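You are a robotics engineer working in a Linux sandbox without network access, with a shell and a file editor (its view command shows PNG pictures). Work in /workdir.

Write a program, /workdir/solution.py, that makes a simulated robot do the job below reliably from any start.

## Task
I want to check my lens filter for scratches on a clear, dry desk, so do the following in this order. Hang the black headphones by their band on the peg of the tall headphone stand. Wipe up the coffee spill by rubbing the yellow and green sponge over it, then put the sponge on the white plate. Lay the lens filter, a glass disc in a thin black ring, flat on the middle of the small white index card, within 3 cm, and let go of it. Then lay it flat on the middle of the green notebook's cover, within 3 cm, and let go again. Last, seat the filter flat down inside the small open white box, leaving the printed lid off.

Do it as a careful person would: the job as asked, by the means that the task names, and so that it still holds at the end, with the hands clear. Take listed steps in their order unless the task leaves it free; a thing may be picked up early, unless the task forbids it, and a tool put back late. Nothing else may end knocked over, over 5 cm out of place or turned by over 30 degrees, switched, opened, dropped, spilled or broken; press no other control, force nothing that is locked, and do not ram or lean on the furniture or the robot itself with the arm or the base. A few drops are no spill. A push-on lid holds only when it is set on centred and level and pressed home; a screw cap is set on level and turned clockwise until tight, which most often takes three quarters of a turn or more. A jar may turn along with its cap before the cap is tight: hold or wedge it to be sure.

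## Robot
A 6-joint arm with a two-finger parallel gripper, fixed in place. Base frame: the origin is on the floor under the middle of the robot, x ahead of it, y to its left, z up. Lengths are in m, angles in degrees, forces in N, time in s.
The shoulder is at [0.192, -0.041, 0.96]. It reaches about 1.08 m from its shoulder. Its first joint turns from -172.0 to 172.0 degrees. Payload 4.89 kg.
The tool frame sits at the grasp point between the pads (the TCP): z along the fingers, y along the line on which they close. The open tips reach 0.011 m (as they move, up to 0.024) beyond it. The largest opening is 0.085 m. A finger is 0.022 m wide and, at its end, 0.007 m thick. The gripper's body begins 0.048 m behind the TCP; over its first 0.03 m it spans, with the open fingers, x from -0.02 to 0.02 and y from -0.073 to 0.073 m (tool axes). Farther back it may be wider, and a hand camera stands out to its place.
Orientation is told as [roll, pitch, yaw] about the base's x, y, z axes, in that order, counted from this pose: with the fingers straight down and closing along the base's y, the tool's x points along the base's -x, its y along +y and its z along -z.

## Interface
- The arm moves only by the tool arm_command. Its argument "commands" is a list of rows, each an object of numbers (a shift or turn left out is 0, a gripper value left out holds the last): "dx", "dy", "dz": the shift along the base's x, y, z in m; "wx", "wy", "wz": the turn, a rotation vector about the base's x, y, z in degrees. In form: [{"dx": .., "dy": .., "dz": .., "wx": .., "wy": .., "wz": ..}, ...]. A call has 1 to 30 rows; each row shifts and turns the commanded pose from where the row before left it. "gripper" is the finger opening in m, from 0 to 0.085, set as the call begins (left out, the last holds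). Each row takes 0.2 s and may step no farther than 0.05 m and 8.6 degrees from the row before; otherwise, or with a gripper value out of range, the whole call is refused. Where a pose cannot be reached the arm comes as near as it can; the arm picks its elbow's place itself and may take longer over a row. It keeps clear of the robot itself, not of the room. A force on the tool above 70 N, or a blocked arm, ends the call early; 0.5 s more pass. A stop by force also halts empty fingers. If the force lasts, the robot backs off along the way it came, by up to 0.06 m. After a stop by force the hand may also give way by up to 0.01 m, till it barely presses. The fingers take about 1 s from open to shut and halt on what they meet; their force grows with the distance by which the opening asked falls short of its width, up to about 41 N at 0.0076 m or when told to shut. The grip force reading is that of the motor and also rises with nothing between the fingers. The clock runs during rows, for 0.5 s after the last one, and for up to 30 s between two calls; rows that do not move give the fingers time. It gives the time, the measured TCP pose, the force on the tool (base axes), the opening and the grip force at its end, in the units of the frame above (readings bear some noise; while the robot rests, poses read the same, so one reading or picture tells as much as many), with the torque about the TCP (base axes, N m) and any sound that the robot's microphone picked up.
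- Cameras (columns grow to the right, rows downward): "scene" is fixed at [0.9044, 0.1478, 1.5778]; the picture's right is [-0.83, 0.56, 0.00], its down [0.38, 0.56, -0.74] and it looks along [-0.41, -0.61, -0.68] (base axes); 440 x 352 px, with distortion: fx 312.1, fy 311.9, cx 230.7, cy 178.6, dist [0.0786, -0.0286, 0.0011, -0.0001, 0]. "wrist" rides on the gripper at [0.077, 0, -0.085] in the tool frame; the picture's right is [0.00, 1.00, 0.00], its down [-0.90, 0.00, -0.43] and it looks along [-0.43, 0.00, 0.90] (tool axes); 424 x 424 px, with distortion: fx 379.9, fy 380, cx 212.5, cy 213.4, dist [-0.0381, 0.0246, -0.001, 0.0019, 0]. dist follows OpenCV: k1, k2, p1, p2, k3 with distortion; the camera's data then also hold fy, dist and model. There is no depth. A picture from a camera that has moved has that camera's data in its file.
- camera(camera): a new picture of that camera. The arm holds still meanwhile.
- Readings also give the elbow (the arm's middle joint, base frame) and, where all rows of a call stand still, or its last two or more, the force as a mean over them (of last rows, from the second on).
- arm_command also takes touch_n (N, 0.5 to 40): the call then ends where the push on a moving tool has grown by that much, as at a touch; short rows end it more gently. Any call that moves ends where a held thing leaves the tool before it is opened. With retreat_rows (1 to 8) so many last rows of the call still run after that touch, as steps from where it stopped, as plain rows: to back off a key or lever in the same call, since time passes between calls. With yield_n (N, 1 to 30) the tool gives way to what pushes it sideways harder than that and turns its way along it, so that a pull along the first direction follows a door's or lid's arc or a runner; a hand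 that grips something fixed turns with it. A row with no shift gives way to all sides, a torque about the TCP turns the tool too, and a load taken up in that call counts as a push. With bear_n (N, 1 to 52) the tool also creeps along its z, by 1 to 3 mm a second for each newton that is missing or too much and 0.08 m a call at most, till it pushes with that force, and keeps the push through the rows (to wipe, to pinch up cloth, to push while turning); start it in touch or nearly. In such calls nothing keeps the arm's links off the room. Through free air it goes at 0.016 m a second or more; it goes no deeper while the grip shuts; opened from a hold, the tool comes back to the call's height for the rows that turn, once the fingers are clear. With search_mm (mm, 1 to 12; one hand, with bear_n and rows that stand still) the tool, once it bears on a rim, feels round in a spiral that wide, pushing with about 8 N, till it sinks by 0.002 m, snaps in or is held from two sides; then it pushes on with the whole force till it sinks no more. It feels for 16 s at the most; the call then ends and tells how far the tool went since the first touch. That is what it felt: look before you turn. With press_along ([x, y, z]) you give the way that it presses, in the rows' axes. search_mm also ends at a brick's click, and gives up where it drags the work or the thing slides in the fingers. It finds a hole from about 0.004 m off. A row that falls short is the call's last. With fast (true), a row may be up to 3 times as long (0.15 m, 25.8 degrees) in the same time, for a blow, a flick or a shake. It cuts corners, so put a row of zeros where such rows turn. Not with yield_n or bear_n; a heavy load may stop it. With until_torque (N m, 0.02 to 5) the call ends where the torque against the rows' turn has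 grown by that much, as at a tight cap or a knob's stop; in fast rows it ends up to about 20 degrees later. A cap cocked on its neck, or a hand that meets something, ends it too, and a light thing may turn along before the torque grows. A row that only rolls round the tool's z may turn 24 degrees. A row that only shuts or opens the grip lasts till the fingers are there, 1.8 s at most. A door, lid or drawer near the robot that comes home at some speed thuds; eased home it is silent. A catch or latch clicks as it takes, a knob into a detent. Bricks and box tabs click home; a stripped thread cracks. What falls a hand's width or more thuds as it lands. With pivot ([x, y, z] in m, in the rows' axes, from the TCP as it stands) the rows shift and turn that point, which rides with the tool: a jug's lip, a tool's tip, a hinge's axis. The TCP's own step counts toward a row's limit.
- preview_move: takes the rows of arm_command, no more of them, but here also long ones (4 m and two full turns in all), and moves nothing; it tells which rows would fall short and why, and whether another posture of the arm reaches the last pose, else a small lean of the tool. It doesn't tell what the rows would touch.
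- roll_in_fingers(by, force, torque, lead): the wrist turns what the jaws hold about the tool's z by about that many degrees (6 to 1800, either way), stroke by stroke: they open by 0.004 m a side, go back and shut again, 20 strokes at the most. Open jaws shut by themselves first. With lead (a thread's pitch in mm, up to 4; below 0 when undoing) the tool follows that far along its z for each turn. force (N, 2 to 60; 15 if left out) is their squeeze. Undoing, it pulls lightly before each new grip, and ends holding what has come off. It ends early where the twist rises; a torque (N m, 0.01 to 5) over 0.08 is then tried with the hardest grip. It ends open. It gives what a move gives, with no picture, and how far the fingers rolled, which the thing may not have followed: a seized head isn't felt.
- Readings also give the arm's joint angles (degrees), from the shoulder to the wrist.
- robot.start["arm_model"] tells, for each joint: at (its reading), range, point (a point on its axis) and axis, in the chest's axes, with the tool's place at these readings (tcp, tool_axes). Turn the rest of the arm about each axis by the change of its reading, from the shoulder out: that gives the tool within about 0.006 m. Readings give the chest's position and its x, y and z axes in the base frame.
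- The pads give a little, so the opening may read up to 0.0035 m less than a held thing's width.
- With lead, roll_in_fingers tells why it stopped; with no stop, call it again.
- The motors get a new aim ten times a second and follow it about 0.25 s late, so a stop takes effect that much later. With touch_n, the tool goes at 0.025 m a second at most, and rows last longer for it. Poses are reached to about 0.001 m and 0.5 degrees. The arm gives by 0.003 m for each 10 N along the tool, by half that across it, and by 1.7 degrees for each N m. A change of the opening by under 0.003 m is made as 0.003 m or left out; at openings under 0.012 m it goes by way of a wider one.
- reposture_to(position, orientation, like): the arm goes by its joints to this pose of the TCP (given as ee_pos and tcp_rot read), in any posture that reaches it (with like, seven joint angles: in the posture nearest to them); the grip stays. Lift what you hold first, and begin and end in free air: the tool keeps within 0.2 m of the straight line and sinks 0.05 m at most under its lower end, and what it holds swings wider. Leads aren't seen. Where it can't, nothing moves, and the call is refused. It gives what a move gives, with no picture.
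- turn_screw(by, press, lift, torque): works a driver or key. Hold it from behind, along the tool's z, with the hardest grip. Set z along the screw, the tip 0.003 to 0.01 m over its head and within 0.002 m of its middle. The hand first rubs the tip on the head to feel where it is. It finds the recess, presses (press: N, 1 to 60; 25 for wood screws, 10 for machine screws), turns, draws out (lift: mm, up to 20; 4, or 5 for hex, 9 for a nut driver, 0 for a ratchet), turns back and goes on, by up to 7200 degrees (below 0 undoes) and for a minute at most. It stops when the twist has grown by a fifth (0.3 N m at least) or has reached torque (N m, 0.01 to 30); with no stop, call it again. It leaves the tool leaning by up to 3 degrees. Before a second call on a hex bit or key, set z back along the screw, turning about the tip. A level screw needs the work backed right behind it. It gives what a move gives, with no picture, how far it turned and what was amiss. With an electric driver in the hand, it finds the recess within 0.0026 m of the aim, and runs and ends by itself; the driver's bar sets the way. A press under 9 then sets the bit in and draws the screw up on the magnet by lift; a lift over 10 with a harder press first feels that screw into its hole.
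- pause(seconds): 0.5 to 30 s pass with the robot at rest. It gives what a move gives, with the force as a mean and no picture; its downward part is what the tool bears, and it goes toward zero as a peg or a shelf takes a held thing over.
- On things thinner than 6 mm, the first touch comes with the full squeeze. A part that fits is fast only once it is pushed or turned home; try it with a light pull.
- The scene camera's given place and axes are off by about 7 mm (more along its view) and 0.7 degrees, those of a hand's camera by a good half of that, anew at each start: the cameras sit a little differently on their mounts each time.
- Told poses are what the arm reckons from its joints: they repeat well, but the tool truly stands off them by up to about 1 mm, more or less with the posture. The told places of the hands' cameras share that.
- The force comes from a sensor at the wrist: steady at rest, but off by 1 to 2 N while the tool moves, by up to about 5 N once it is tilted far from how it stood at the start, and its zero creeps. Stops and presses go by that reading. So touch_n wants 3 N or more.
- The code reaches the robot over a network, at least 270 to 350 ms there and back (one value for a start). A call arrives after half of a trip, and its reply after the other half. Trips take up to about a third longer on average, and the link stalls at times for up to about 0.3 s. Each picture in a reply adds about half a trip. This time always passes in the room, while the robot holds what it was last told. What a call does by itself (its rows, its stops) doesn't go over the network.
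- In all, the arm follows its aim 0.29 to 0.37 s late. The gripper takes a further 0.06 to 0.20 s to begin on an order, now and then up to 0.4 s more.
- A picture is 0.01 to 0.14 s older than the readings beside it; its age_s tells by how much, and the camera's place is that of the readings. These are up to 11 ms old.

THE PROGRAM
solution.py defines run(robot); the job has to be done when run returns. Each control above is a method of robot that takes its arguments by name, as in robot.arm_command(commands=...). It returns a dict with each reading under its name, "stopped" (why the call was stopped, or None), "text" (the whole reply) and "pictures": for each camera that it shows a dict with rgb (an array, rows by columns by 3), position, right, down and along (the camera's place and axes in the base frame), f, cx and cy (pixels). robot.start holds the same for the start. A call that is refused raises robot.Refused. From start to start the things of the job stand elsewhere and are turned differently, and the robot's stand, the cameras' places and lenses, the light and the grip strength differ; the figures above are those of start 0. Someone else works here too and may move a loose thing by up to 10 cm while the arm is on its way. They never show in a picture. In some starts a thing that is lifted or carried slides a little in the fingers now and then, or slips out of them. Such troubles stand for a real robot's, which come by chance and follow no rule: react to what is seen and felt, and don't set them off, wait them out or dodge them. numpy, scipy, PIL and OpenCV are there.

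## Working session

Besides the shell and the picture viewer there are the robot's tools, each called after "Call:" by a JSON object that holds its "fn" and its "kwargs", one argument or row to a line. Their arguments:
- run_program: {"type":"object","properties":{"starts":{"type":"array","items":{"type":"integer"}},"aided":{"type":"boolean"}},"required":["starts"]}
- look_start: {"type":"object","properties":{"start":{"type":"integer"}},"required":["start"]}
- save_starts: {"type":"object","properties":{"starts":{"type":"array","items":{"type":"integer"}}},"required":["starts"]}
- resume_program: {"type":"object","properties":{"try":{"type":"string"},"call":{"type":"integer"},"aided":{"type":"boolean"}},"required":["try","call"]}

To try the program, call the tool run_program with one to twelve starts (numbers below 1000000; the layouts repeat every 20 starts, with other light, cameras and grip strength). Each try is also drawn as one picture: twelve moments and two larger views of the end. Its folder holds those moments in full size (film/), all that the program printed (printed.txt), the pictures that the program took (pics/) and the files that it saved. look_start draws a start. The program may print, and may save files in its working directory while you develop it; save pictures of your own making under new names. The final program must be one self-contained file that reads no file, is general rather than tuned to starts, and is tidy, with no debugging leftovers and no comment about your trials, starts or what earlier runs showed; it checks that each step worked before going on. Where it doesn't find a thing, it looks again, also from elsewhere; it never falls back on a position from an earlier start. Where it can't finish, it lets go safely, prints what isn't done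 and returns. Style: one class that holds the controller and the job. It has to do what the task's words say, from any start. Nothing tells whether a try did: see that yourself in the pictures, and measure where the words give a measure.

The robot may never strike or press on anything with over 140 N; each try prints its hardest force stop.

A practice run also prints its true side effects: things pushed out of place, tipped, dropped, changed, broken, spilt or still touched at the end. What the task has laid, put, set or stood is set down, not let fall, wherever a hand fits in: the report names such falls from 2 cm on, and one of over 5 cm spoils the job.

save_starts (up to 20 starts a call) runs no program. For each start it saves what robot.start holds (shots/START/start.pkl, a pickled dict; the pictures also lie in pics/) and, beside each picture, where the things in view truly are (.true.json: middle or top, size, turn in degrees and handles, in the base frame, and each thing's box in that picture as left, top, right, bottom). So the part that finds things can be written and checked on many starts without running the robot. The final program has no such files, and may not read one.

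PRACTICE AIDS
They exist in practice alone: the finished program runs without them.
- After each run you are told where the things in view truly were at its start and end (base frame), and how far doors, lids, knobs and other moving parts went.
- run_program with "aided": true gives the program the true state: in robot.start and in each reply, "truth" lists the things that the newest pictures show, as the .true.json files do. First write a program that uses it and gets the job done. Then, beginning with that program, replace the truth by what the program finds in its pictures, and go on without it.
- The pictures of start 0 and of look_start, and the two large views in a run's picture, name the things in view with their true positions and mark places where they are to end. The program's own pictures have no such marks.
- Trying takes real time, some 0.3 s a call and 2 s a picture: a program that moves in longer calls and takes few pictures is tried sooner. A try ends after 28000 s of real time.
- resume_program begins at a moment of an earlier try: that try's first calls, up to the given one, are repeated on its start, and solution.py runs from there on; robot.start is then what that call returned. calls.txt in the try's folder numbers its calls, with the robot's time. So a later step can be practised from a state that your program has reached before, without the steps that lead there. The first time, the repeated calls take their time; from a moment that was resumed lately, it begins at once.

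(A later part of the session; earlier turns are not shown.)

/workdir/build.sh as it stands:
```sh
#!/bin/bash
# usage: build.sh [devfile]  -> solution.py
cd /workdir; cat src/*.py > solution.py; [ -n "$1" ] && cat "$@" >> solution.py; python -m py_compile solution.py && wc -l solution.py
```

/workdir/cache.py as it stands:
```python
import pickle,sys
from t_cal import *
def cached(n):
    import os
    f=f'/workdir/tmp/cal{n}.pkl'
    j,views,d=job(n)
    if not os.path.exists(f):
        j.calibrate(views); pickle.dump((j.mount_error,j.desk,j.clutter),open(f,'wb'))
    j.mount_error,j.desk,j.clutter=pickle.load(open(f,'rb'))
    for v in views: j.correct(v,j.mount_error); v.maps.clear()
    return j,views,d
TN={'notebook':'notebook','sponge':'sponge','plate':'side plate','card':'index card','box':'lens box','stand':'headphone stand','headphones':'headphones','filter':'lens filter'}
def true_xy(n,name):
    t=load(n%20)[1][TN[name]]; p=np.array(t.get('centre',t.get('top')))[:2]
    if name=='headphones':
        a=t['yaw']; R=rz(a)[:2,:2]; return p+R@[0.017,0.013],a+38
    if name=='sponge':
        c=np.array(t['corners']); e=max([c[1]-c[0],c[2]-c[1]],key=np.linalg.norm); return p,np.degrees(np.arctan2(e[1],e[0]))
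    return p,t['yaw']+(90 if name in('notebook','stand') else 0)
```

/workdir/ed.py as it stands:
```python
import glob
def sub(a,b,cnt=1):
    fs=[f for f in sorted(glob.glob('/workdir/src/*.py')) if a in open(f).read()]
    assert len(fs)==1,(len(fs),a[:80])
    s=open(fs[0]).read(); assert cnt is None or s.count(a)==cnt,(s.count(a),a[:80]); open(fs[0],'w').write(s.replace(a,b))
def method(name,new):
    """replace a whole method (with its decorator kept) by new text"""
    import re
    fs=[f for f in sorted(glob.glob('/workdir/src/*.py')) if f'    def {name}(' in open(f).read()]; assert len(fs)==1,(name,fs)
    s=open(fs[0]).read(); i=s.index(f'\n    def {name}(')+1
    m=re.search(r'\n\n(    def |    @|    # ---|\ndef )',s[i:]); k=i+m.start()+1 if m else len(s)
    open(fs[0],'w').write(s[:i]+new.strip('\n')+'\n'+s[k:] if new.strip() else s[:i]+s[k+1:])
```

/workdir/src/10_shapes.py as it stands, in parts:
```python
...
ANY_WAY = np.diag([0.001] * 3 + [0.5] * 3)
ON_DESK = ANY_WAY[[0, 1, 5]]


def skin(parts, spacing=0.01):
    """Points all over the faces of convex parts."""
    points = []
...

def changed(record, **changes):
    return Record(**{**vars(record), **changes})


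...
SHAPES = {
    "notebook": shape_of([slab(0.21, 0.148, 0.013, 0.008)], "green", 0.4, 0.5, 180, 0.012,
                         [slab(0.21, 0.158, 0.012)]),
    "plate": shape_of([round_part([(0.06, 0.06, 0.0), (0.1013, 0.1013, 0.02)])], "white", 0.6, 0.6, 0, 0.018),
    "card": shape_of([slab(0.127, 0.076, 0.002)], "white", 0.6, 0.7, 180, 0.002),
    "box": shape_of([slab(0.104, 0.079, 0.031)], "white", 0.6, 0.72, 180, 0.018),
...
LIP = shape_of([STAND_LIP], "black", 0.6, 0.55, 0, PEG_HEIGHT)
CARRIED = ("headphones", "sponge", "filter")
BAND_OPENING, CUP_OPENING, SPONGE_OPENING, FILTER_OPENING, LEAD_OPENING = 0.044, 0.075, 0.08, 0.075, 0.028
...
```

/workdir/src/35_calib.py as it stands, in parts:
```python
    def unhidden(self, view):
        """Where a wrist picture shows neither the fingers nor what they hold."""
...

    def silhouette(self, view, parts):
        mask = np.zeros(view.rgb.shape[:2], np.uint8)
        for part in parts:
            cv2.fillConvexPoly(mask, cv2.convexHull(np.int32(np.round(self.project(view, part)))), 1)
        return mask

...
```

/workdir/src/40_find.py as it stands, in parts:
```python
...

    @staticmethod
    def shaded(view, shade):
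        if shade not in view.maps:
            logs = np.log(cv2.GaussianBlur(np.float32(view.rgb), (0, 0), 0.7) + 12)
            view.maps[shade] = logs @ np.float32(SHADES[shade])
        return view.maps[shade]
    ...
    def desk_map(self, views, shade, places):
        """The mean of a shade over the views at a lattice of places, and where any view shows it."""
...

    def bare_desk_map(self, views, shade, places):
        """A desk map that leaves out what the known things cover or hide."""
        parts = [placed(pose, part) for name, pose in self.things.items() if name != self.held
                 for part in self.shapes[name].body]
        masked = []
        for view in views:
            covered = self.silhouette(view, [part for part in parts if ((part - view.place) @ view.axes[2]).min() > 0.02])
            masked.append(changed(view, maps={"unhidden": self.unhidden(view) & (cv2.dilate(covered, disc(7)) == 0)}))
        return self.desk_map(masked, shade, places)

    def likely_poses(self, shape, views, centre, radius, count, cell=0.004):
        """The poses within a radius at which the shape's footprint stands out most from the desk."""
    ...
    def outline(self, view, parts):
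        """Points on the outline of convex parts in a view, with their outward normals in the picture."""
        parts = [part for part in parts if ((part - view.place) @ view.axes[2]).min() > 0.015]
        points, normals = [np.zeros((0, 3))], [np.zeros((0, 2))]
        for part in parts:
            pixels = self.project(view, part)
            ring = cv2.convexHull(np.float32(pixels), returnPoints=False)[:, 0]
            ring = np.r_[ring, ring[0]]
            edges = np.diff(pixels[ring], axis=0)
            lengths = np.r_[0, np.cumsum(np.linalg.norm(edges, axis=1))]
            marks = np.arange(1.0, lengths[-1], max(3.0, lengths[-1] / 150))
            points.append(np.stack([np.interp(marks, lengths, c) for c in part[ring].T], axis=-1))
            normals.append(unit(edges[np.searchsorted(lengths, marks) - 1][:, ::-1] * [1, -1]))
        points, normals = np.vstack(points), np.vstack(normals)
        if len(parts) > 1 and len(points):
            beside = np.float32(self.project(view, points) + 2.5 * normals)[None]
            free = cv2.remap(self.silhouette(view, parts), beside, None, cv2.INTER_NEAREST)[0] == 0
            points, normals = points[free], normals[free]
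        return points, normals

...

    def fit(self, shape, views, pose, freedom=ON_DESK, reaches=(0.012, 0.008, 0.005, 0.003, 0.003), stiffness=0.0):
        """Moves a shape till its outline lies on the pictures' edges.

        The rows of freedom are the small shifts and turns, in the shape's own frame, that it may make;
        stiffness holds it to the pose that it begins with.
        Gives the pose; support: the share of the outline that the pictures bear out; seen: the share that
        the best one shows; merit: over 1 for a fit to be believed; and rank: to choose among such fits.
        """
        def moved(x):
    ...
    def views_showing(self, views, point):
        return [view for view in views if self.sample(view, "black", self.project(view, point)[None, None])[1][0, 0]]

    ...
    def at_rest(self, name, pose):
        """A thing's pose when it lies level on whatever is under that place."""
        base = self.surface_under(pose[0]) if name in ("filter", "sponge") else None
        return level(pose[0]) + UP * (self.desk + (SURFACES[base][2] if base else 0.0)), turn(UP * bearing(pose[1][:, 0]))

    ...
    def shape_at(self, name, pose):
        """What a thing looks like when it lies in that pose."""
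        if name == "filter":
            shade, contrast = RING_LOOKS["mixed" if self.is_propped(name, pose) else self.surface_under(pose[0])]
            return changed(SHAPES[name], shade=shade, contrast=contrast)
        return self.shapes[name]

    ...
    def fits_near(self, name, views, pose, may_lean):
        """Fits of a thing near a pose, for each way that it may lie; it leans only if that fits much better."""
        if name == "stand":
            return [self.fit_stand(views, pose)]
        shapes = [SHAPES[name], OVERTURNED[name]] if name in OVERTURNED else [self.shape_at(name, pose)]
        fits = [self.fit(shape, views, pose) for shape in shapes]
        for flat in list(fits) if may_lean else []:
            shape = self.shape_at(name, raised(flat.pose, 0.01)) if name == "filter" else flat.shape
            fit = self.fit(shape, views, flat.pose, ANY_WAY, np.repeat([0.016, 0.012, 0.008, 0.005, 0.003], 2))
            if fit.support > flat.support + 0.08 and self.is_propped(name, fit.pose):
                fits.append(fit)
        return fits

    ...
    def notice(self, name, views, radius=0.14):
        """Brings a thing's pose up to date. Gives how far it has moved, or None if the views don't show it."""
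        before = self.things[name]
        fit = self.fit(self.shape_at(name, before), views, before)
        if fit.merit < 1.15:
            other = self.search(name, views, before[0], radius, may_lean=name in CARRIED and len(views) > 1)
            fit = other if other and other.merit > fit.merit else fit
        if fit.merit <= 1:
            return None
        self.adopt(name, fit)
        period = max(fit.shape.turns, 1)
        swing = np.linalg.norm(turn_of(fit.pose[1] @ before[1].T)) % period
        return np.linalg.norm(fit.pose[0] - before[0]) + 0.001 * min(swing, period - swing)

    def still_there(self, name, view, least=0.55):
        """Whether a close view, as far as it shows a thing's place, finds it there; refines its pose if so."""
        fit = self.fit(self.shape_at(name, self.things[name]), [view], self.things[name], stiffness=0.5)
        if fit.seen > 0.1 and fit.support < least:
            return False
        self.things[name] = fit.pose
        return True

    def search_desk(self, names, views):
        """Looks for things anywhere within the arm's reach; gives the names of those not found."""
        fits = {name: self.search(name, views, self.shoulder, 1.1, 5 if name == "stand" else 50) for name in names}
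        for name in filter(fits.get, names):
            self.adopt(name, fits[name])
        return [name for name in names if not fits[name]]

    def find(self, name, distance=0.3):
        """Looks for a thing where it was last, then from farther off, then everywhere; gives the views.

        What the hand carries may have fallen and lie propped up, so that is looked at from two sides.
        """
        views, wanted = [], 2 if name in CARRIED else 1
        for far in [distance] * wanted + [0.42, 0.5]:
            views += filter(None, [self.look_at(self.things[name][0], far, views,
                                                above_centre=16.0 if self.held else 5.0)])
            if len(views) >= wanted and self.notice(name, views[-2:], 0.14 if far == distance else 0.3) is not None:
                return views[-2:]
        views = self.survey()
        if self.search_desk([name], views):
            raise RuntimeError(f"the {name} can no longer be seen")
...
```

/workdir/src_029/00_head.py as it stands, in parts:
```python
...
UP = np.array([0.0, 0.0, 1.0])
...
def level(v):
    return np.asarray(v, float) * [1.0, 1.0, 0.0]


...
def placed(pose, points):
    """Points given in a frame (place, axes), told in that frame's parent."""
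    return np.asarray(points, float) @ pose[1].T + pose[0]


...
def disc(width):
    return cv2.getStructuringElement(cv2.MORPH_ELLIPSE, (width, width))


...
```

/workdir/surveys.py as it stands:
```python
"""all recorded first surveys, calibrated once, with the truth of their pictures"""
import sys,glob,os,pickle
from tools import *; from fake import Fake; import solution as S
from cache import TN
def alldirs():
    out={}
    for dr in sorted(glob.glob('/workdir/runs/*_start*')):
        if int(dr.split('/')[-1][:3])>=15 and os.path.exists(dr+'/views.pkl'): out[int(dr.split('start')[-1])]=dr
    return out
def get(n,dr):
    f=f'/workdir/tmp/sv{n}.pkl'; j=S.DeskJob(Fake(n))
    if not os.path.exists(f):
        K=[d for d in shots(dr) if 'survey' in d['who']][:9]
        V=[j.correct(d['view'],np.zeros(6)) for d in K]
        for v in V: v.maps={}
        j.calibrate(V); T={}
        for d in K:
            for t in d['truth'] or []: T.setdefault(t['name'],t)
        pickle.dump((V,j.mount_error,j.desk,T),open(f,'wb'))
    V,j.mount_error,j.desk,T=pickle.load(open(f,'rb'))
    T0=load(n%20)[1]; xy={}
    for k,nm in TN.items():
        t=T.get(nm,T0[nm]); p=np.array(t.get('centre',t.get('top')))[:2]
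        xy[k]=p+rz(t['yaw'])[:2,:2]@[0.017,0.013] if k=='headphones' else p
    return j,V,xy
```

View /workdir/tmp/a.png

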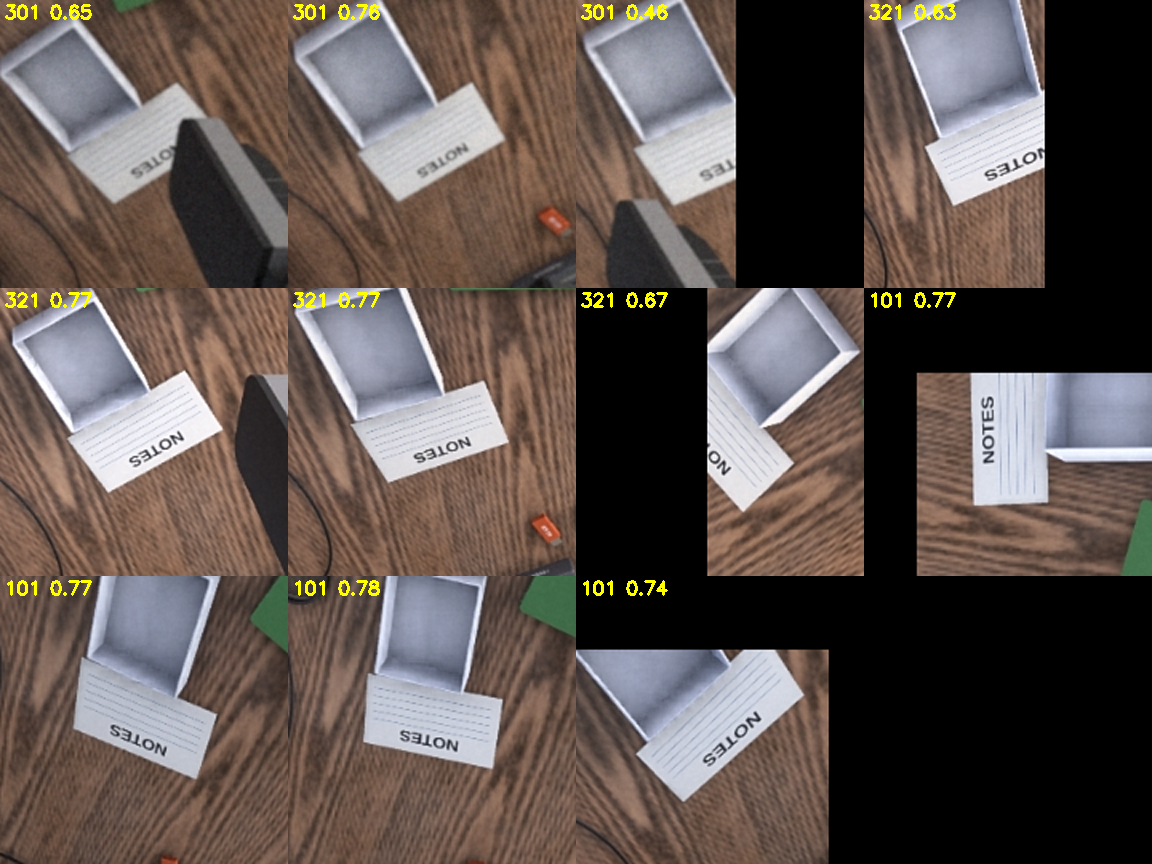

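```bash
cd /workdir && cp -r src src_031 && python - <<'E'
from ed import *
method('bare_desk_map','''
    def without(self, names, views):
        """The views with what these things cover or hide left out."""
        parts = [placed(self.things[name], part) for name in names for part in self.shapes[name].body]
        masked = []
        for view in views:
            covered = cv2.dilate(self.silhouette(view, self.in_front(view, parts)), disc(7))
            masked.append(changed(view, maps={**view.maps, "unhidden": self.unhidden(view) & (covered == 0)}))
        return masked

    def apart(self, name, views):
        """The views in which to look for a thing: a white one shows no edge where it touches another."""
        return self.without([other for other in self.things if other != name and {name, other} <= WHITE], views)

    def bare_desk_map(self, views, shade, places):
        return self.desk_map(self.without(set(self.things) - {self.held}, views), shade, places)
''')
sub('''        parts = [part for part in parts if ((part - view.place) @ view.axes[2]).min() > 0.015]
        points, normals''','''        parts = self.in_front(view, parts)
        points, normals''')
sub('''    def silhouette(self, view, parts):''','''    @staticmethod
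    def in_front(view, parts):
        return [part for part in parts if ((part - view.place) @ view.axes[2]).min() > 0.015]

    def silhouette(self, view, parts):''')
sub('''CARRIED = ("headphones", "sponge", "filter")''','''CARRIED, WHITE = {"headphones", "sponge", "filter"}, {"plate", "card", "box"}''')
sub('''ON_DESK = ANY_WAY[[0, 1, 5]]
''','''ON_DESK = ANY_WAY[[0, 1, 5]]

# How far (m) the rounds of a fit look for edges, from a good guess and from a rough one.
CLOSE, WIDE = (0.012, 0.008, 0.005, 0.003, 0.003), (0.028, 0.022, 0.016, 0.012, 0.008, 0.005, 0.003, 0.003)
''')
sub('''reaches=(0.012, 0.008, 0.005, 0.003, 0.003), stiffness''','''reaches=CLOSE, stiffness''')
sub('''        fits = [self.fit(shape, views, pose) for shape in shapes]
''','''        fits = [best_of([self.fit(shape, views, pose, reaches=reaches) for reaches in (CLOSE, WIDE)])
                for shape in shapes]
''')
sub('''def changed(record, **changes):''','''def best_of(fits):
    return max(fits, key=lambda fit: fit.rank, default=None)


def changed(record, **changes):''')
method('search','''
    def search(self, name, views, centre, radius, count=5, may_lean=False, least=1.0):
        """The best fit of a thing that lies within a radius of a place, or None."""
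        fits, views = [], self.apart(name, views)
        for pose in self.likely_poses(SHAPES[name], views, level(centre) + UP * self.desk, radius, count):
            pose = self.at_rest(name, pose)
            fits += self.fits_near(name, self.views_showing(views, pose[0]), pose, may_lean)
            if any(fit.seen > 0.8 and fit.support > 0.92 for fit in fits):
                break
        return best_of([fit for fit in fits if fit.merit > least])
''')
sub('''        fit = self.fit(self.shape_at(name, before), views, before)''','''        fit = self.fit(self.shape_at(name, before), self.apart(name, views), before)''')
sub('''        fit = self.fit(self.shape_at(name, self.things[name]), [view], self.things[name], stiffness=0.5)''',
'''        pose = self.things[name]
        fit = self.fit(self.shape_at(name, pose), self.apart(name, [view]), pose, stiffness=0.5)''')
method('search_desk','''
    def search_desk(self, names, views):
        """Looks for things anywhere within the arm's reach; gives the names of those not found.

        A white thing that is doubtful at first is sought once more, apart from the others.
        """
        def seek(name, least):
            fit = self.search(name, views, self.shoulder, 1.1, 5 if name == "stand" else 50, least=least)
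            self.things.pop(name, None)
            return fit

        fits = {name: seek(name, 0.8 if name in WHITE else 1.0) for name in names}
        for name in filter(fits.get, names):
            self.adopt(name, fits[name])
        for name in sorted(WHITE.intersection(filter(fits.get, names)), key=lambda name: fits[name].merit):
            fit = fits[name] if fits[name].merit > 1.25 else seek(name, 1.0)
            if fit:
                self.adopt(name, fit)
        return [name for name in names if name not in self.things]
''')
E
./build.sh; cat > t_tf6.py <<'E'
import sys,time
from surveys import *
part=int(sys.argv[1]); only=[int(a) for a in sys.argv[2:]]
for n,dr in list(sorted(alldirs().items()))[part::2]:
    if only and n not in only: continue
    j,V,xy=get(n,dr); M={}; ad=j.adopt
    def adopt(name,fit): M[name]=fit.merit; ad(name,fit)
    j.adopt=adopt; t=time.time(); miss=j.search_desk(list(S.SHAPES),V)
    print(n,'%.0fs'%(time.time()-t),'MISSING' if miss else '',miss or '',' '.join(f"{k[:4]} {M[k]:.2f}/{np.linalg.norm(j.things[k][0][:2]-xy[k])*1000:.0f}" for k in S.SHAPES if k in j.things),flush=True)
E
export OMP_NUM_THREADS=1; timeout 575 python t_tf6.py 0 > tmp/tf0.txt 2>&1 & timeout 575 python t_tf6.py 1 > tmp/tf1.txt 2>&1; wait; sort -n tmp/tf0.txt tmp/tf1.txt
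```

```text
1660 solution.py
100 22s   note 1.61/5 plat 1.64/2 card 1.41/2 box 1.36/1 spon 1.50/2 stan 1.71/2 head 1.68/0 filt 1.40/1
101 28s   note 1.57/5 plat 1.67/4 card 1.43/3 box 1.38/2 spon 1.49/4 stan 1.61/4 head 1.64/4 filt 1.22/3
102 22s   note 1.61/2 plat 1.67/1 card 1.43/0 box 1.39/1 spon 1.57/1 stan 1.55/3 head 1.65/1 filt 1.43/0
103 20s   note 1.61/3 plat 1.67/1 card 1.43/1 box 1.39/1 spon 1.63/0 stan 1.70/3 head 1.64/4 filt 1.43/1
104 24s   note 1.42/2 plat 1.67/1 card 1.39/3 box 1.38/1 spon 1.39/1 stan 1.49/4 head 1.41/2 filt 1.22/2
105 23s   note 1.57/5 plat 1.65/3 card 1.42/1 box 1.39/1 spon 1.36/2 stan 1.64/1 head 1.63/2 filt 1.43/2
106 26s   note 1.65/3 plat 1.67/2 card 1.43/2 box 1.39/2 spon 1.51/2 stan 1.60/4 head 1.49/1 filt 1.41/1
107 23s   note 1.55/1 plat 1.67/3 card 1.43/2 box 1.39/2 spon 1.57/3 stan 1.61/0 head 1.60/3 filt 1.43/3
108 27s   note 1.64/2 plat 1.67/1 card 1.43/1 box 1.39/1 spon 1.43/2 stan 1.65/3 head 1.52/1 filt 1.42/0
109 26s   note 1.56/3 plat 1.67/1 card 1.43/0 box 1.39/1 spon 1.38/1 stan 1.59/1 head 1.48/3 filt 1.37/2
110 24s   note 1.56/3 plat 1.66/1 card 1.43/2 box 1.39/1 spon 1.52/1 stan 1.55/4 head 1.56/1 filt 1.39/2
111 25s   note 1.62/4 plat 1.67/1 card 1.43/1 box 1.39/1 spon 1.62/2 stan 1.63/2 head 1.69/2 filt 1.43/1
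112 21s   note 1.63/3 plat 1.67/3 card 1.43/1 box 1.39/2 spon 1.60/2 stan 1.67/1 head 1.73/2 filt 1.37/1
113 24s   note 1.66/3 plat 1.67/1 card 1.43/1 box 1.39/0 spon 1.46/1 stan 1.66/2 head 1.55/0 filt 1.41/1
114 23s   note 1.51/3 plat 1.67/1 card 1.43/2 box 1.39/2 spon 1.46/1 stan 1.58/2 head 1.58/2 filt 1.40/2
115 24s   note 1.56/2 plat 1.67/1 card 1.43/2 box 1.39/2 spon 1.35/1 stan 1.51/5 head 1.59/3 filt 1.40/2
116 23s   note 1.42/4 plat 1.67/3 card 1.43/1 box 1.39/1 spon 1.38/2 stan 1.54/1 head 1.53/1 filt 1.22/1
117 22s   note 1.66/2 plat 1.67/3 card 1.43/2 box 1.39/1 spon 1.54/2 stan 1.65/5 head 1.53/1 filt 1.41/1
118 24s   note 1.55/2 plat 1.67/1 card 1.32/1 box 1.31/0 spon 1.48/1 stan 1.63/2 head 1.69/1 filt 1.39/1
119 22s   note 1.74/3 plat 1.67/2 card 1.43/2 box 1.37/1 spon 1.33/2 stan 1.47/5 head 1.61/3 filt 1.31/1
123 22s   note 1.58/3 plat 1.67/0 card 1.43/1 box 1.39/1 spon 1.60/0 stan 1.68/4 head 1.61/2 filt 1.43/1
124 25s   note 1.63/2 plat 1.67/2 card 1.43/0 box 1.39/1 spon 1.51/1 stan 1.58/2 head 1.53/3 filt 1.26/0
202 24s   note 1.65/2 plat 1.67/1 card 1.43/1 box 1.39/0 spon 1.59/1 stan 1.61/3 head 1.65/2 filt 1.42/1
211 25s   note 1.53/4 plat 1.67/1 card 1.43/1 box 1.39/1 spon 1.47/2 stan 1.49/2 head 1.63/2 filt 1.42/1
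220 24s   note 1.64/3 plat 1.67/1 card 1.43/1 box 1.38/1 spon 1.53/0 stan 1.68/3 head 1.72/2 filt 1.40/1
238 23s   note 1.57/2 plat 1.67/1 card 1.31/2 box 1.28/0 spon 1.53/1 stan 1.65/3 head 1.73/2 filt 1.39/1
244 24s   note 1.63/2 plat 1.67/1 card 1.43/1 box 1.39/1 spon 1.55/2 stan 1.61/4 head 1.48/1 filt 1.22/0
249 25s   note 1.71/2 plat 1.67/2 card 1.43/2 box 1.39/0 spon 1.45/1 stan 1.64/5 head 1.60/1 filt 1.42/1
250 25s   note 1.57/3 plat 1.66/1 card 1.43/1 box 1.39/1 spon 1.46/0 stan 1.54/2 head 1.54/2 filt 1.41/1
279 25s   note 1.37/4 plat 1.67/1 card 1.43/2 box 1.36/2 spon 1.42/2 stan 1.60/3 head 1.66/3 filt 1.35/1
300 22s   note 1.65/3 plat 1.67/1 card 1.43/3 box 1.36/1 spon 1.54/1 stan 1.71/4 head 1.83/2 filt 1.40/1
301 31s   note 1.39/3 plat 1.67/4 card 1.43/2 box 1.37/1 spon 1.36/1 stan 1.61/3 head 1.48/3 filt 1.26/2
302 24s   note 1.70/3 plat 1.67/1 card 1.43/0 box 1.39/0 spon 1.60/0 stan 1.61/3 head 1.68/2 filt 1.43/1
303 24s   note 1.53/2 plat 1.67/2 card 1.43/2 box 1.38/1 spon 1.56/2 stan 1.64/5 head 1.63/1 filt 1.43/1
304 27s   note 1.67/1 plat 1.67/3 card 1.43/1 box 1.39/1 spon 1.57/2 stan 1.59/1 head 1.58/4 filt 1.26/2
305 26s   note 1.61/5 plat 1.67/2 card 1.42/1 box 1.39/1 spon 1.42/1 stan 1.68/1 head 1.77/3 filt 1.43/1
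306 23s   note 1.59/3 plat 1.67/1 card 1.42/1 box 1.39/1 spon 1.49/1 stan 1.59/1 head 1.71/3 filt 1.40/2
307 31s   note 1.46/5 plat 1.67/1 card 1.43/2 box 1.39/1 spon 1.49/1 stan 1.58/4 head 1.49/2 filt 1.42/1
308 30s   note 1.59/3 plat 1.67/3 card 1.43/1 box 1.39/2 spon 1.37/2 stan 1.59/2 head 1.56/3 filt 1.42/2
309 26s   note 1.61/3 plat 1.67/2 card 1.43/1 box 1.39/2 spon 1.43/2 stan 1.55/1 head 1.50/2 filt 1.36/2
310 25s   note 1.47/4 plat 1.67/1 card 1.43/0 box 1.39/0 spon 1.40/2 stan 1.52/3 head 1.53/1 filt 1.33/0
311 20s   note 1.56/3 plat 1.67/2 card 1.43/2 box 1.39/2 spon 1.60/3 stan 1.59/3 head 1.51/2 filt 1.43/1
312 20s   note 1.49/3 plat 1.67/1 card 1.43/1 box 1.39/1 spon 1.47/1 stan 1.57/2 head 1.59/3 filt 1.37/1
313 20s   note 1.60/3 plat 1.67/3 card 1.43/3 box 1.39/2 spon 1.47/1 stan 1.55/2 head 1.56/4 filt 1.40/4
314 18s   note 1.62/4 plat 1.67/2 card 1.43/2 box 1.39/1 spon 1.58/3 stan 1.60/3 head 1.68/2 filt 1.40/1
315 19s   note 1.53/4 plat 1.67/1 card 1.43/1 box 1.39/0 spon 1.35/1 stan 1.51/3 head 1.59/2 filt 1.38/0
316 20s   note 1.56/4 plat 1.67/0 card 1.43/1 box 1.39/1 spon 1.53/1 stan 1.53/4 head 1.58/0 filt 1.29/2
```

```bash
cd /workdir && export OMP_NUM_THREADS=1; L="317 318 319 320 321 329 331 332"; timeout 575 python t_tf6.py 0 $L > tmp/tf0.txt 2>&1 & timeout 575 python t_tf6.py 1 $L > tmp/tf1.txt 2>&1; wait; sort -n tmp/tf0.txt tmp/tf1.txt; python audit.py 031 | head -120
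```

```text
317 17s   note 1.69/3 plat 1.67/1 card 1.43/1 box 1.39/1 spon 1.60/1 stan 1.68/4 head 1.68/1 filt 1.41/1
318 18s   note 1.63/3 plat 1.67/1 card 1.32/2 box 1.28/1 spon 1.57/1 stan 1.66/2 head 1.85/1 filt 1.38/2
319 19s   note 1.54/4 plat 1.67/2 card 1.43/2 box 1.37/1 spon 1.58/2 stan 1.69/3 head 1.74/2 filt 1.39/1
320 21s   note 1.41/4 plat 1.67/1 card 1.42/3 box 1.37/2 spon 1.40/2 stan 1.66/5 head 1.62/2 filt 1.36/2
321 29s   note 1.63/2 plat 1.67/0 card 1.43/0 box 1.39/1 spon 1.37/1 stan 1.58/2 head 1.69/2 filt 1.21/1
329 23s   note 1.62/3 plat 1.67/1 card 1.43/1 box 1.39/1 spon 1.42/1 stan 1.56/2 head 1.63/3 filt 1.36/2
331 20s   note 1.60/3 plat 1.67/0 card 1.43/0 box 1.39/1 spon 1.63/1 stan 1.59/2 head 1.61/2 filt 1.41/1
332 18s   note 1.66/2 plat 1.67/2 card 1.43/1 box 1.39/1 spon 1.58/1 stan 1.69/2 head 1.69/1 filt 1.37/1
313 {'grip band': 1, 'grip sponge': 1, 'wipe': 1, 'left 0': 1, 'grip filter': 4} []
      notice plate None  1  
      weak still_there 0.0 0.0 shift [0. 0. 0.] turn [0. 0. 0.] plate lay_sponge
      DROP filter 5 of 10 at [ 0.368 -0.472  0.862]
      398.6 travel<lay_filter<move_filter<<lambda> STOP None 
314 {'grip cup': 1, 'grip band': 1, 'grip sponge': 1, 'wipe': 1, 'left 0': 1, 'lead': 1, 'grip filter': 9} []
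      weak still_there 0.71 0.12 shift [-1.5  0.2  0. ] turn [ 0.   0.  -1.4] headphones close_on
      DROP filter 3 of 9 at [ 0.294 -0.598  0.832]
      386.5 travel<lay_filter<move_filter<<lambda> STOP None 
      notice filter None  56  
      notice filter 0.0036  0 PROPPED 10 
      notice filter 0.0021  2 PROPPED 10 
      DROP filter 4 of 16 at [ 0.29  -0.475  0.872]
      463.4 travel<lay_filter<move_filter<<lambda> STOP None 
      DROP filter 12 of 14 at [ 0.158 -0.545  0.841]
      500.0 travel<lay_filter<move_filter<<lambda> STOP None 
      notice filter 0.0156  -5 PROPPED 30 
      notice filter 0.0005  -6 PROPPED 30 
      519.5 reach_filter<take_filter<move_filter<<la STOP stopped in row 3: the force on the tool changed by as much as was ask
      notice filter 0.0063  -5 PROPPED 30 
      notice filter 0.0019  -6 PROPPED 30 
      547.1 reach_filter<take_filter<move_filter<<la STOP stopped in row 3: the force on the tool changed by as much as was ask
      notice filter 0.0107  -6 PROPPED 30 
      notice filter 0.0034  -7 PROPPED 30 
      574.5 reach_filter<take_filter<move_filter<<la STOP stopped in row 3: the force on the tool changed by as much as was ask
      weak still_there 0.57 0.85 shift [-7.2 -2.   0. ] turn [-0.  -0.  -0.2] filter close_on
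      notice box 0.0122  45  
      notice filter 0.0203  0  
      weak still_there 0.66 0.53 shift [-1.3 -7.7  0. ] turn [0.  0.  1.7] box lay_filter
      weak centre_hold 0.69 0.71 shift [-1.5 -0.5 -0. ] turn [0. 0. 0.]  lay_filter
      notice box 0.0234  48  
315 {'grip band': 2, 'grip sponge': 1, 'wipe': 1, 'left 0': 1, 'grip filter': 3} []
      DROP headphones 6 of 46 at [ 0.613 -0.65   0.927]
      101.8 face_peg<hang_headphones<work<run STOP None 
      notice headphones 0.1004  -61 PROPPED 8 
      notice headphones 0.002  -61 PROPPED 8 
      weak still_there 0.0 0.0 shift [0. 0. 0.] turn [0. 0. 0.] plate lay_sponge
316 {'grip band': 2, 'grip sponge': 2, 'wipe': 2, 'left 0': 1, 'grip filter': 4} []
      DROP headphones 6 of 55 at [ 0.132 -0.85   0.911]
      99.8 face_peg<hang_headphones<work<run STOP None 
      notice headphones 0.0865  -101 PROPPED 7 
      notice headphones 0.0029  -101 PROPPED 7 
      weak still_there 0.74 0.19 shift [0.7 2.5 0. ] turn [0.  0.  0.6] headphones close_on
      DROP sponge 9 of 13 at [ 0.649 -0.134  0.843]
      208.0 travel<rub<wipe_spill<work STOP None 
      notice sponge 0.0147  29  
      notice plate None  1  
      weak still_there 0.0 0.0 shift [0. 0. 0.] turn [0. 0. 0.] plate lay_sponge
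      DROP filter 4 of 10 at [ 0.356 -0.455  0.833]
      430.8 travel<lay_filter<move_filter<<lambda> STOP None 
317 {'grip cup': 1, 'grip band': 1, 'grip sponge': 4, 'wipe': 1, 'left 0': 1, 'lead': 1, 'grip filter': 4} []
      DROP sponge 8 of 10 at [ 0.605 -0.257  1.065]
      305.1 travel<look_at<coffee_left STOP None 
      notice sponge 0.0643  169  
      DROP filter 5 of 9 at [ 0.337 -0.586  0.836]
      460.2 travel<lay_filter<move_filter<<lambda> STOP None 
      notice filter 0.003  -3 PROPPED 6 
      notice filter 0.0009  -4 PROPPED 6 
      483.6 reach_filter<take_filter<move_filter<<la STOP stopped in row 4: the force on the tool changed by as much as was ask
      DROP filter 21 of 22 at [ 0.181 -0.59   0.836]
      539.8 travel<lay_filter<move_filter<<lambda> STOP None 
      557.8 reach_filter<take_filter<move_filter<<la STOP stopped in row 5: the force on the tool changed by as much as was ask
      577.3 reach_filter<take_filter<move_filter<<la STOP stopped in row 5: the force on the tool changed by as much as was ask
      596.8 reach_filter<take_filter<move_filter<<la STOP stopped in row 5: the force on the tool changed by as much as was ask
      615.8 reach_filter<take_filter<move_filter<<la STOP stopped in row 5: the force on the tool changed by as much as was ask
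      635.3 reach_filter<take_filter<move_filter<<la STOP stopped in row 5: the force on the tool changed by as much as was ask
      654.8 reach_filter<take_filter<move_filter<<la STOP stopped in row 5: the force on the tool changed by as much as was ask
      TRACE Traceback (most recent call last):
          raise RuntimeError(f"the filter would not stay at the middle of the {name}")
      RuntimeError: the filter would not stay at the middle of the box
318 {'grip cup': 1, 'grip band': 1, 'grip sponge': 1, 'wipe': 1, 'left 0': 1, 'lead': 1, 'grip filter': 4} []
      weak still_there 0.74 0.19 shift [ 1.4 -1.6  0. ] turn [ 0.   0.  -0.9] headphones close_on
      DROP filter 10 of 11 at [ 0.433 -0.579  0.841]
      418.9 travel<lay_filter<move_filter<<lambda> STOP None 
      DROP filter 14 of 15 at [ 0.284 -0.662  0.837]
      494.2 travel<lay_filter<move_filter<<lambda> STOP None 
      512.5 reach_filter<take_filter<move_filter<<la STOP stopped in row 5: the force on the tool changed by as much as was ask
      533.1 reach_filter<take_filter<move_filter<<la STOP stopped in row 5: the force on the tool changed by as much as was ask
      553.3 reach_filter<take_filter<move_filter<<la STOP stopped in row 5: the force on the tool changed by as much as was ask
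      573.0 reach_filter<take_filter<move_filter<<la STOP stopped in row 5: the force on the tool changed by as much as was ask
      593.6 reach_filter<take_filter<move_filter<<la STOP stopped in row 5: the force on the tool changed by as much as was ask
      613.5 reach_filter<take_filter<move_filter<<la STOP stopped in row 5: the force on the tool changed by as much as was ask
      TRACE Traceback (most recent call last):
          raise RuntimeError(f"the filter would not stay at the middle of the {name}")
      RuntimeError: the filter would not stay at the middle of the box
319 {'grip cup': 1, 'grip band': 2, 'grip sponge': 1, 'wipe': 1, 'left 0': 1, 'lead': 1, 'grip filter': 11} []
      DROP headphones 2 of 48 at [ 0.135 -0.922  0.88 ]
      134.4 face_peg<hang_headphones<work<run STOP None 
      notice headphones 0.0339  -115  
      391.5 travel<lay_filter<move_filter<<lambda> STOP stopped in row 8: the held thing left the tool; the commanded pose is
      notice filter 0.0268  -1  
      DROP filter 9 of 13 at [ 0.418 -0.569  0.852]
      475.1 travel<lay_filter<move_filter<<lambda> STOP None 
      DROP filter 21 of 24 at [ 0.33  -0.601  0.84 ]
      554.2 travel<lay_filter<move_filter<<lambda> STOP None 
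      notice filter 0.0178  -2 PROPPED 32 
      notice filter 0.0016  -1 PROPPED 32 
      574.4 reach_filter<take_filter<move_filter<<la STOP stopped in row 2: the force on the tool changed by as much as was ask
      notice filter 0.0005  -3 PROPPED 32 
      notice filter 0.0011  -2 PROPPED 32 
      602.3 reach_filter<take_filter<move_filter<<la STOP stopped in row 3: the force on the tool changed by as much as was ask
      notice filter 0.0008  -3 PROPPED 32 
      notice filter 0.0014  -3 PROPPED 32 
      628.2 reach_filter<take_filter<move_filter<<la STOP stopped in row 3: the force on the tool changed by as much as was ask
      notice filter 0.0004  -4 PROPPED 32 
      notice filter 0.0013  -5 PROPPED 32 
      656.2 reach_filter<take_filter<move_filter<<la STOP stopped in row 3: the force on the tool changed by as much as was ask
      notice filter 0.0007  -6 PROPPED 32 
      notice filter 0.0012  -7 PROPPED 32 
      682.2 reach_filter<take_filter<move_filter<<la STOP stopped in row 2: the force on the tool changed by as much as was ask
      notice filter 0.0007  -7 PROPPED 32 
      notice filter 0.001  -8 PROPPED 32 
      708.7 reach_filter<take_filter<move_filter<<la STOP stopped in row 2: the force on the tool changed by as much as was ask
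      TRACE Traceback (most recent call last):
          raise RuntimeError(f"the filter would not stay at the middle of the {name}")
      RuntimeError: the filter would not stay at the middle of the box
320 {} []
      TRACE Traceback (most recent call last):
          raise RuntimeError("not found: " + ", ".join(missing))
      RuntimeError: not found: box
```

```bash
cd /workdir && for n in 317 318 319 321; do echo == $n; grep -n "DROP filter" runs/031_start$n/log.txt | tail -1; L=$(grep -n "DROP filter" runs/031_start$n/log.txt | tail -1 | cut -d: -f1); sed -n "$((L+1)),$((L+14))p" runs/031_start$n/log.txt | cut -c1-150; done; head -3 runs/031_start317/calls.txt; grep -n " 53[0-9]\.\| 54[0-9]\." runs/031_start317/calls.txt; cat runs/031_start329/printed.txt; python audit.py 031 | sed -n '/^321/,$p'
```

```text
== 317
291:DROP filter 21 of 22 at [ 0.181 -0.59   0.836]
539.8 travel<lay_filter<move_filter<<lambda> 5 {'gripper': 0.055} p [ 0.1809 -0.5898  0.8362] F [0.5, 0.1, 0.2] gap 0.0556 0.1 q [-91  27 104 131  90 
541.7 travel<look_at<find 4  p [ 0.1441 -0.5614  0.9542] F [0.1, 0.4, 0.0] gap 0.0556 0.1 q [-102    8  116  137   73  129]  
544.0 grip<look_at<find<free_place_on 4 {'gripper': 0.085} p [ 0.1438 -0.5617  0.9539] F [0.0, 0.2, 0.1] gap 0.0851 0.0 q [-102    8  116  137   73  1
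PIC 65 look_at<find<free_place_on<move_filter<<lambda>
  notice box 0.0002 [ 0.1707 -0.5939  0.7609] 45  
545.8 travel<look_at<find 1  p [ 0.1523 -0.557   0.9386] F [-0.4, 0.1, 0.6] gap 0.0851 0.1 q [-101    8  118  139   74  129]  
PIC 66 look_at<find<take_filter<move_filter<<lambda>
548.6 travel<look_at<find 6  p [ 0.2372 -0.5122  0.9157] F [-0.5, 1.3, 0.9] gap 0.0851 0.0 q [-76  12 127 167 108 127]  
PIC 67 look_at<find<take_filter<move_filter<<lambda>
  search filter (0.75, 1.0, array([ 0.182, -0.589,  0.765]))
  notice filter 0.0024 [ 0.1821 -0.5889  0.765 ] -92  
  notice box 0.0001 [ 0.1707 -0.5938  0.7609] 45  
551.4 travel<line_up<take_filter<move_filter 6 {'gripper': 0.085} p [ 0.1816 -0.5887  0.8896] F [0.2, 0.3, 0.0] gap 0.0851 0.0 q [-91  22 101 123  89 
PIC 68 line_up<take_filter<move_filter<<lambda><work<run
== 318
251:DROP filter 14 of 15 at [ 0.284 -0.662  0.837]
494.2 travel<lay_filter<move_filter<<lambda> 5 {'gripper': 0.055} p [ 0.2835 -0.6623  0.837 ] F [0.7, -0.3, 0.3] gap 0.0547 0.0 q [-82  37  86 123  90
496.2 travel<look_at<find 4  p [ 0.2292 -0.6623  0.9525] F [0.5, -0.8, -0.2] gap 0.0547 0.0 q [-94  25  90 118  69  99]  
498.6 grip<look_at<find<free_place_on 4 {'gripper': 0.085} p [ 0.2294 -0.6623  0.9529] F [0.3, -0.7, -0.4] gap 0.0853 0.1 q [-94  25  90 118  69  99] 
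PIC 58 look_at<find<free_place_on<move_filter<<lambda>
  notice box 0.0012 [ 0.2713 -0.6716  0.7595] 69  
500.3 travel<look_at<find 1  p [ 0.2421 -0.6538  0.9371] F [-0.2, -0.1, 0.4] gap 0.0853 0.0 q [-93  25  92 120  69  98]  
PIC 59 look_at<find<take_filter<move_filter<<lambda>
502.9 travel<look_at<find 5  p [ 0.2423 -0.5516  0.8977] F [-1.2, 0.2, 0.1] gap 0.0853 0.1 q [-94  20 134 195  67 101]  
PIC 60 look_at<find<take_filter<move_filter<<lambda>
  search filter (0.78, 1.0, array([ 0.278, -0.661,  0.764]))
  notice filter 0.0058 [ 0.2782 -0.6609  0.7638] -1  
  notice box 0.0004 [ 0.2712 -0.6719  0.7595] 69  
505.9 travel<line_up<take_filter<move_filter 7 {'gripper': 0.085} p [ 0.2782 -0.6609  0.8877] F [-0.3, -0.5, 0.2] gap 0.0853 0.0 q [-82  33  84 118  9
PIC 61 line_up<take_filter<move_filter<<lambda><work<run
== 319
300:DROP filter 21 of 24 at [ 0.33  -0.601  0.84 ]
554.2 travel<lay_filter<move_filter<<lambda> 5 {'gripper': 0.055} p [ 0.3297 -0.601   0.84  ] F [0.5, 0.0, -0.1] gap 0.0548 0.0 q [-77  32  94 127  90
556.0 travel<look_at<find 4  p [ 0.2902 -0.6545  0.954 ] F [1.1, 0.3, -0.4] gap 0.0548 0.1 q [-86  36  67  88  76  39]  
558.4 grip<look_at<find<free_place_on 4 {'gripper': 0.085} p [ 0.2902 -0.6545  0.9541] F [1.4, -0.3, -0.3] gap 0.0848 0.1 q [-86  36  66  87  76  39] 
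PIC 69 look_at<find<free_place_on<move_filter<<lambda>
  notice box 0.001 [ 0.3149 -0.6221  0.7609] 133  
560.2 travel<look_at<find 1  p [ 0.3053 -0.6368  0.9372] F [0.0, -0.7, 0.0] gap 0.0848 0.1 q [-85  35  71  91  76  39]  
PIC 70 look_at<find<take_filter<move_filter<<lambda>
563.4 travel<look_at<find 8  p [ 0.2088 -0.661   0.8791] F [0.3, -1.6, -0.8] gap 0.0848 0.0 q [-102   46   69   73   49   43]  
PIC 71 look_at<find<take_filter<move_filter<<lambda>
  search filter (0.84, 1.0, array([ 0.326, -0.605,  0.78 ]))
  notice filter 0.0178 [ 0.3256 -0.6054  0.7803] -2 PROPPED 32 
  notice box 0.0002 [ 0.3149 -0.622   0.7609] 133  
566.3 travel<line_up<take_filter<move_filter 6 {'gripper': 0.085} p [ 0.2753 -0.6486  0.8866] F [0.4, -1.3, 0.1] gap 0.0848 0.1 q [-91  40  72  90  67
PIC 72 line_up<take_filter<move_filter<<lambda><work<run
== 321
244:DROP filter 16 of 19 at [ 0.431 -0.489  0.841]
467.4 travel<lay_filter<move_filter<<lambda> 5 {'gripper': 0.055} p [ 0.4308 -0.4891  0.8414] F [0.2, 0.2, -0.1] gap 0.0547 0.0 q [-65  27 102 130  90
469.6 travel<look_at<find 5  p [ 0.3783 -0.5457  0.9535] F [1.2, 0.3, -0.3] gap 0.0547 0.0 q [-79  23  89 104  71  64]  
472.0 grip<look_at<find<free_place_on 4 {'gripper': 0.085} p [ 0.3785 -0.5458  0.9535] F [1.2, 0.4, -0.3] gap 0.085 0.1 q [-79  23  89 104  71  64]  
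PIC 58 look_at<find<free_place_on<move_filter<<lambda>
  notice box 0.0003 [ 0.4143 -0.5226  0.7604] 132  
473.9 travel<look_at<find 1  p [ 0.3975 -0.515   0.9376] F [1.1, 0.4, 0.3] gap 0.085 0.1 q [-76  22  94 108  71  65]  
PIC 59 look_at<find<take_filter<move_filter<<lambda>
476.9 travel<look_at<find 7  p [ 0.3065 -0.4501  0.8843] F [-0.7, 0.7, 1.7] gap 0.085 0.1 q [-100   14  138  155   37   64]  
PIC 60 look_at<find<take_filter<move_filter<<lambda>
  search filter (0.89, 1.0, array([ 0.419, -0.498,  0.783]))
  notice filter 0.0252 [ 0.4185 -0.4979  0.7834] 0 PROPPED 33 
  notice box 0.0004 [ 0.414  -0.5228  0.7604] 132  
480.1 travel<line_up<take_filter<move_filter 7 {'gripper': 0.085} p [ 0.3716 -0.5457  0.8887] F [1.9, 0.0, 0.2] gap 0.085 0.0 q [-82  32  86  96  64  
PIC 61 line_up<take_filter<move_filter<<lambda><work<run
1 2.3 s arm_command
2 6.4 s arm_command
3 6.7 s camera
231:231 530.3 s arm_command
232:232 535.5 s arm_command
233:233 537.5 s arm_command
234:234 539.8 s arm_command
235:235 541.7 s arm_command
236:236 544.0 s arm_command
237:237 544.4 s camera
238:238 545.8 s arm_command
239:239 546.1 s camera
240:240 548.6 s arm_command
241:241 548.9 s camera
All steps are done.
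321 {'grip band': 1, 'grip sponge': 1, 'wipe': 1, 'left 0': 1, 'grip filter': 11} []
      DROP headphones 46 of 47 at [ 0.617 -0.461  1.173]
      DROP filter 4 of 13 at [ 0.498 -0.547  0.863]
      345.7 travel<lay_filter<move_filter<<lambda> STOP None 
      notice filter 0.0081  -1  
      DROP filter 5 of 9 at [ 0.506 -0.433  0.837]
      386.3 travel<lay_filter<move_filter<<lambda> STOP None 
      notice filter 0.0129  1 PROPPED 14 
      notice filter 0.0005  1 PROPPED 14 
      DROP filter 16 of 19 at [ 0.431 -0.489  0.841]
      467.4 travel<lay_filter<move_filter<<lambda> STOP None 
      notice filter 0.0252  0 PROPPED 33 
      notice filter 0.0024  -1 PROPPED 33 
      notice box 0.0087  134  
      notice filter 0.0022  -2 PROPPED 33 
      notice filter 0.001  -3 PROPPED 33 
      notice filter 0.002  -4 PROPPED 33 
      notice filter 0.0015  -4 PROPPED 33 
      notice filter 0.0019  -5 PROPPED 33 
      notice filter 0.0007  -7 PROPPED 33 
      notice filter 0.0024  -7 PROPPED 33 
      notice filter 0.0013  -8 PROPPED 33 
      notice filter 0.0019  -9 PROPPED 33 
      notice filter 0.0007  -11 PROPPED 33 
      TRACE Traceback (most recent call last):
          raise RuntimeError(f"the filter would not stay at the middle of the {name}")
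      RuntimeError: the filter would not stay at the middle of the box
329 {'grip band': 1, 'grip sponge': 1, 'wipe': 1, 'left 0': 1, 'grip filter': 5} []
      366.6 travel<lay_filter<move_filter<<lambda> STOP stopped in row 4: the held thing left the tool; the commanded pose is
      366.6 ['heard: thud']
      notice filter 0.0383  0  
      DROP filter 12 of 15 at [ 0.276 -0.474  0.844]
      403.0 travel<lay_filter<move_filter<<lambda> STOP None 
      notice filter None  6  
      notice filter 0.0175  -6 PROPPED 36 
      notice filter 0.0018  -7 PROPPED 36 
331 {'grip band': 1, 'grip sponge': 1, 'wipe': 2, 'left 0': 1, 'grip filter': 6} []
      DROP headphones 34 of 52 at [ 0.2   -0.762  1.16 ]
      weak still_there 0.0 0.0 shift [0. 0. 0.] turn [0. 0. 0.] plate lay_sponge
      327.4 travel<lay_filter<move_filter<<lambda> STOP stopped in row 15: the held thing left the tool; the commanded pose i
      notice filter 0.0105  48  
      DROP filter 8 of 9 at [ 0.445 -0.418  0.841]
      409.3 travel<lay_filter<move_filter<<lambda> STOP None 
      DROP filter 9 of 13 at [ 0.315 -0.493  0.849]
      491.1 travel<lay_filter<move_filter<<lambda> STOP None 
332 {'grip cup': 1, 'grip band': 1, 'grip sponge': 2, 'wipe': 1, 'left 0': 1, 'lead': 1, 'grip filter': 5} []
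      notice headphones 0.0095  -118  
      DROP headphones 33 of 49 at [ 0.18  -0.818  1.159]
      DROP filter 3 of 10 at [ 0.373 -0.491  0.872]
      475.1 travel<lay_filter<move_filter<<lambda> STOP None 
      DROP filter 5 of 9 at [ 0.313 -0.527  0.859]
      508.9 travel<lay_filter<move_filter<<lambda> STOP None 
      notice filter 0.0154  -4 PROPPED 9 
      notice filter 0.0011  -6 PROPPED 9 
```

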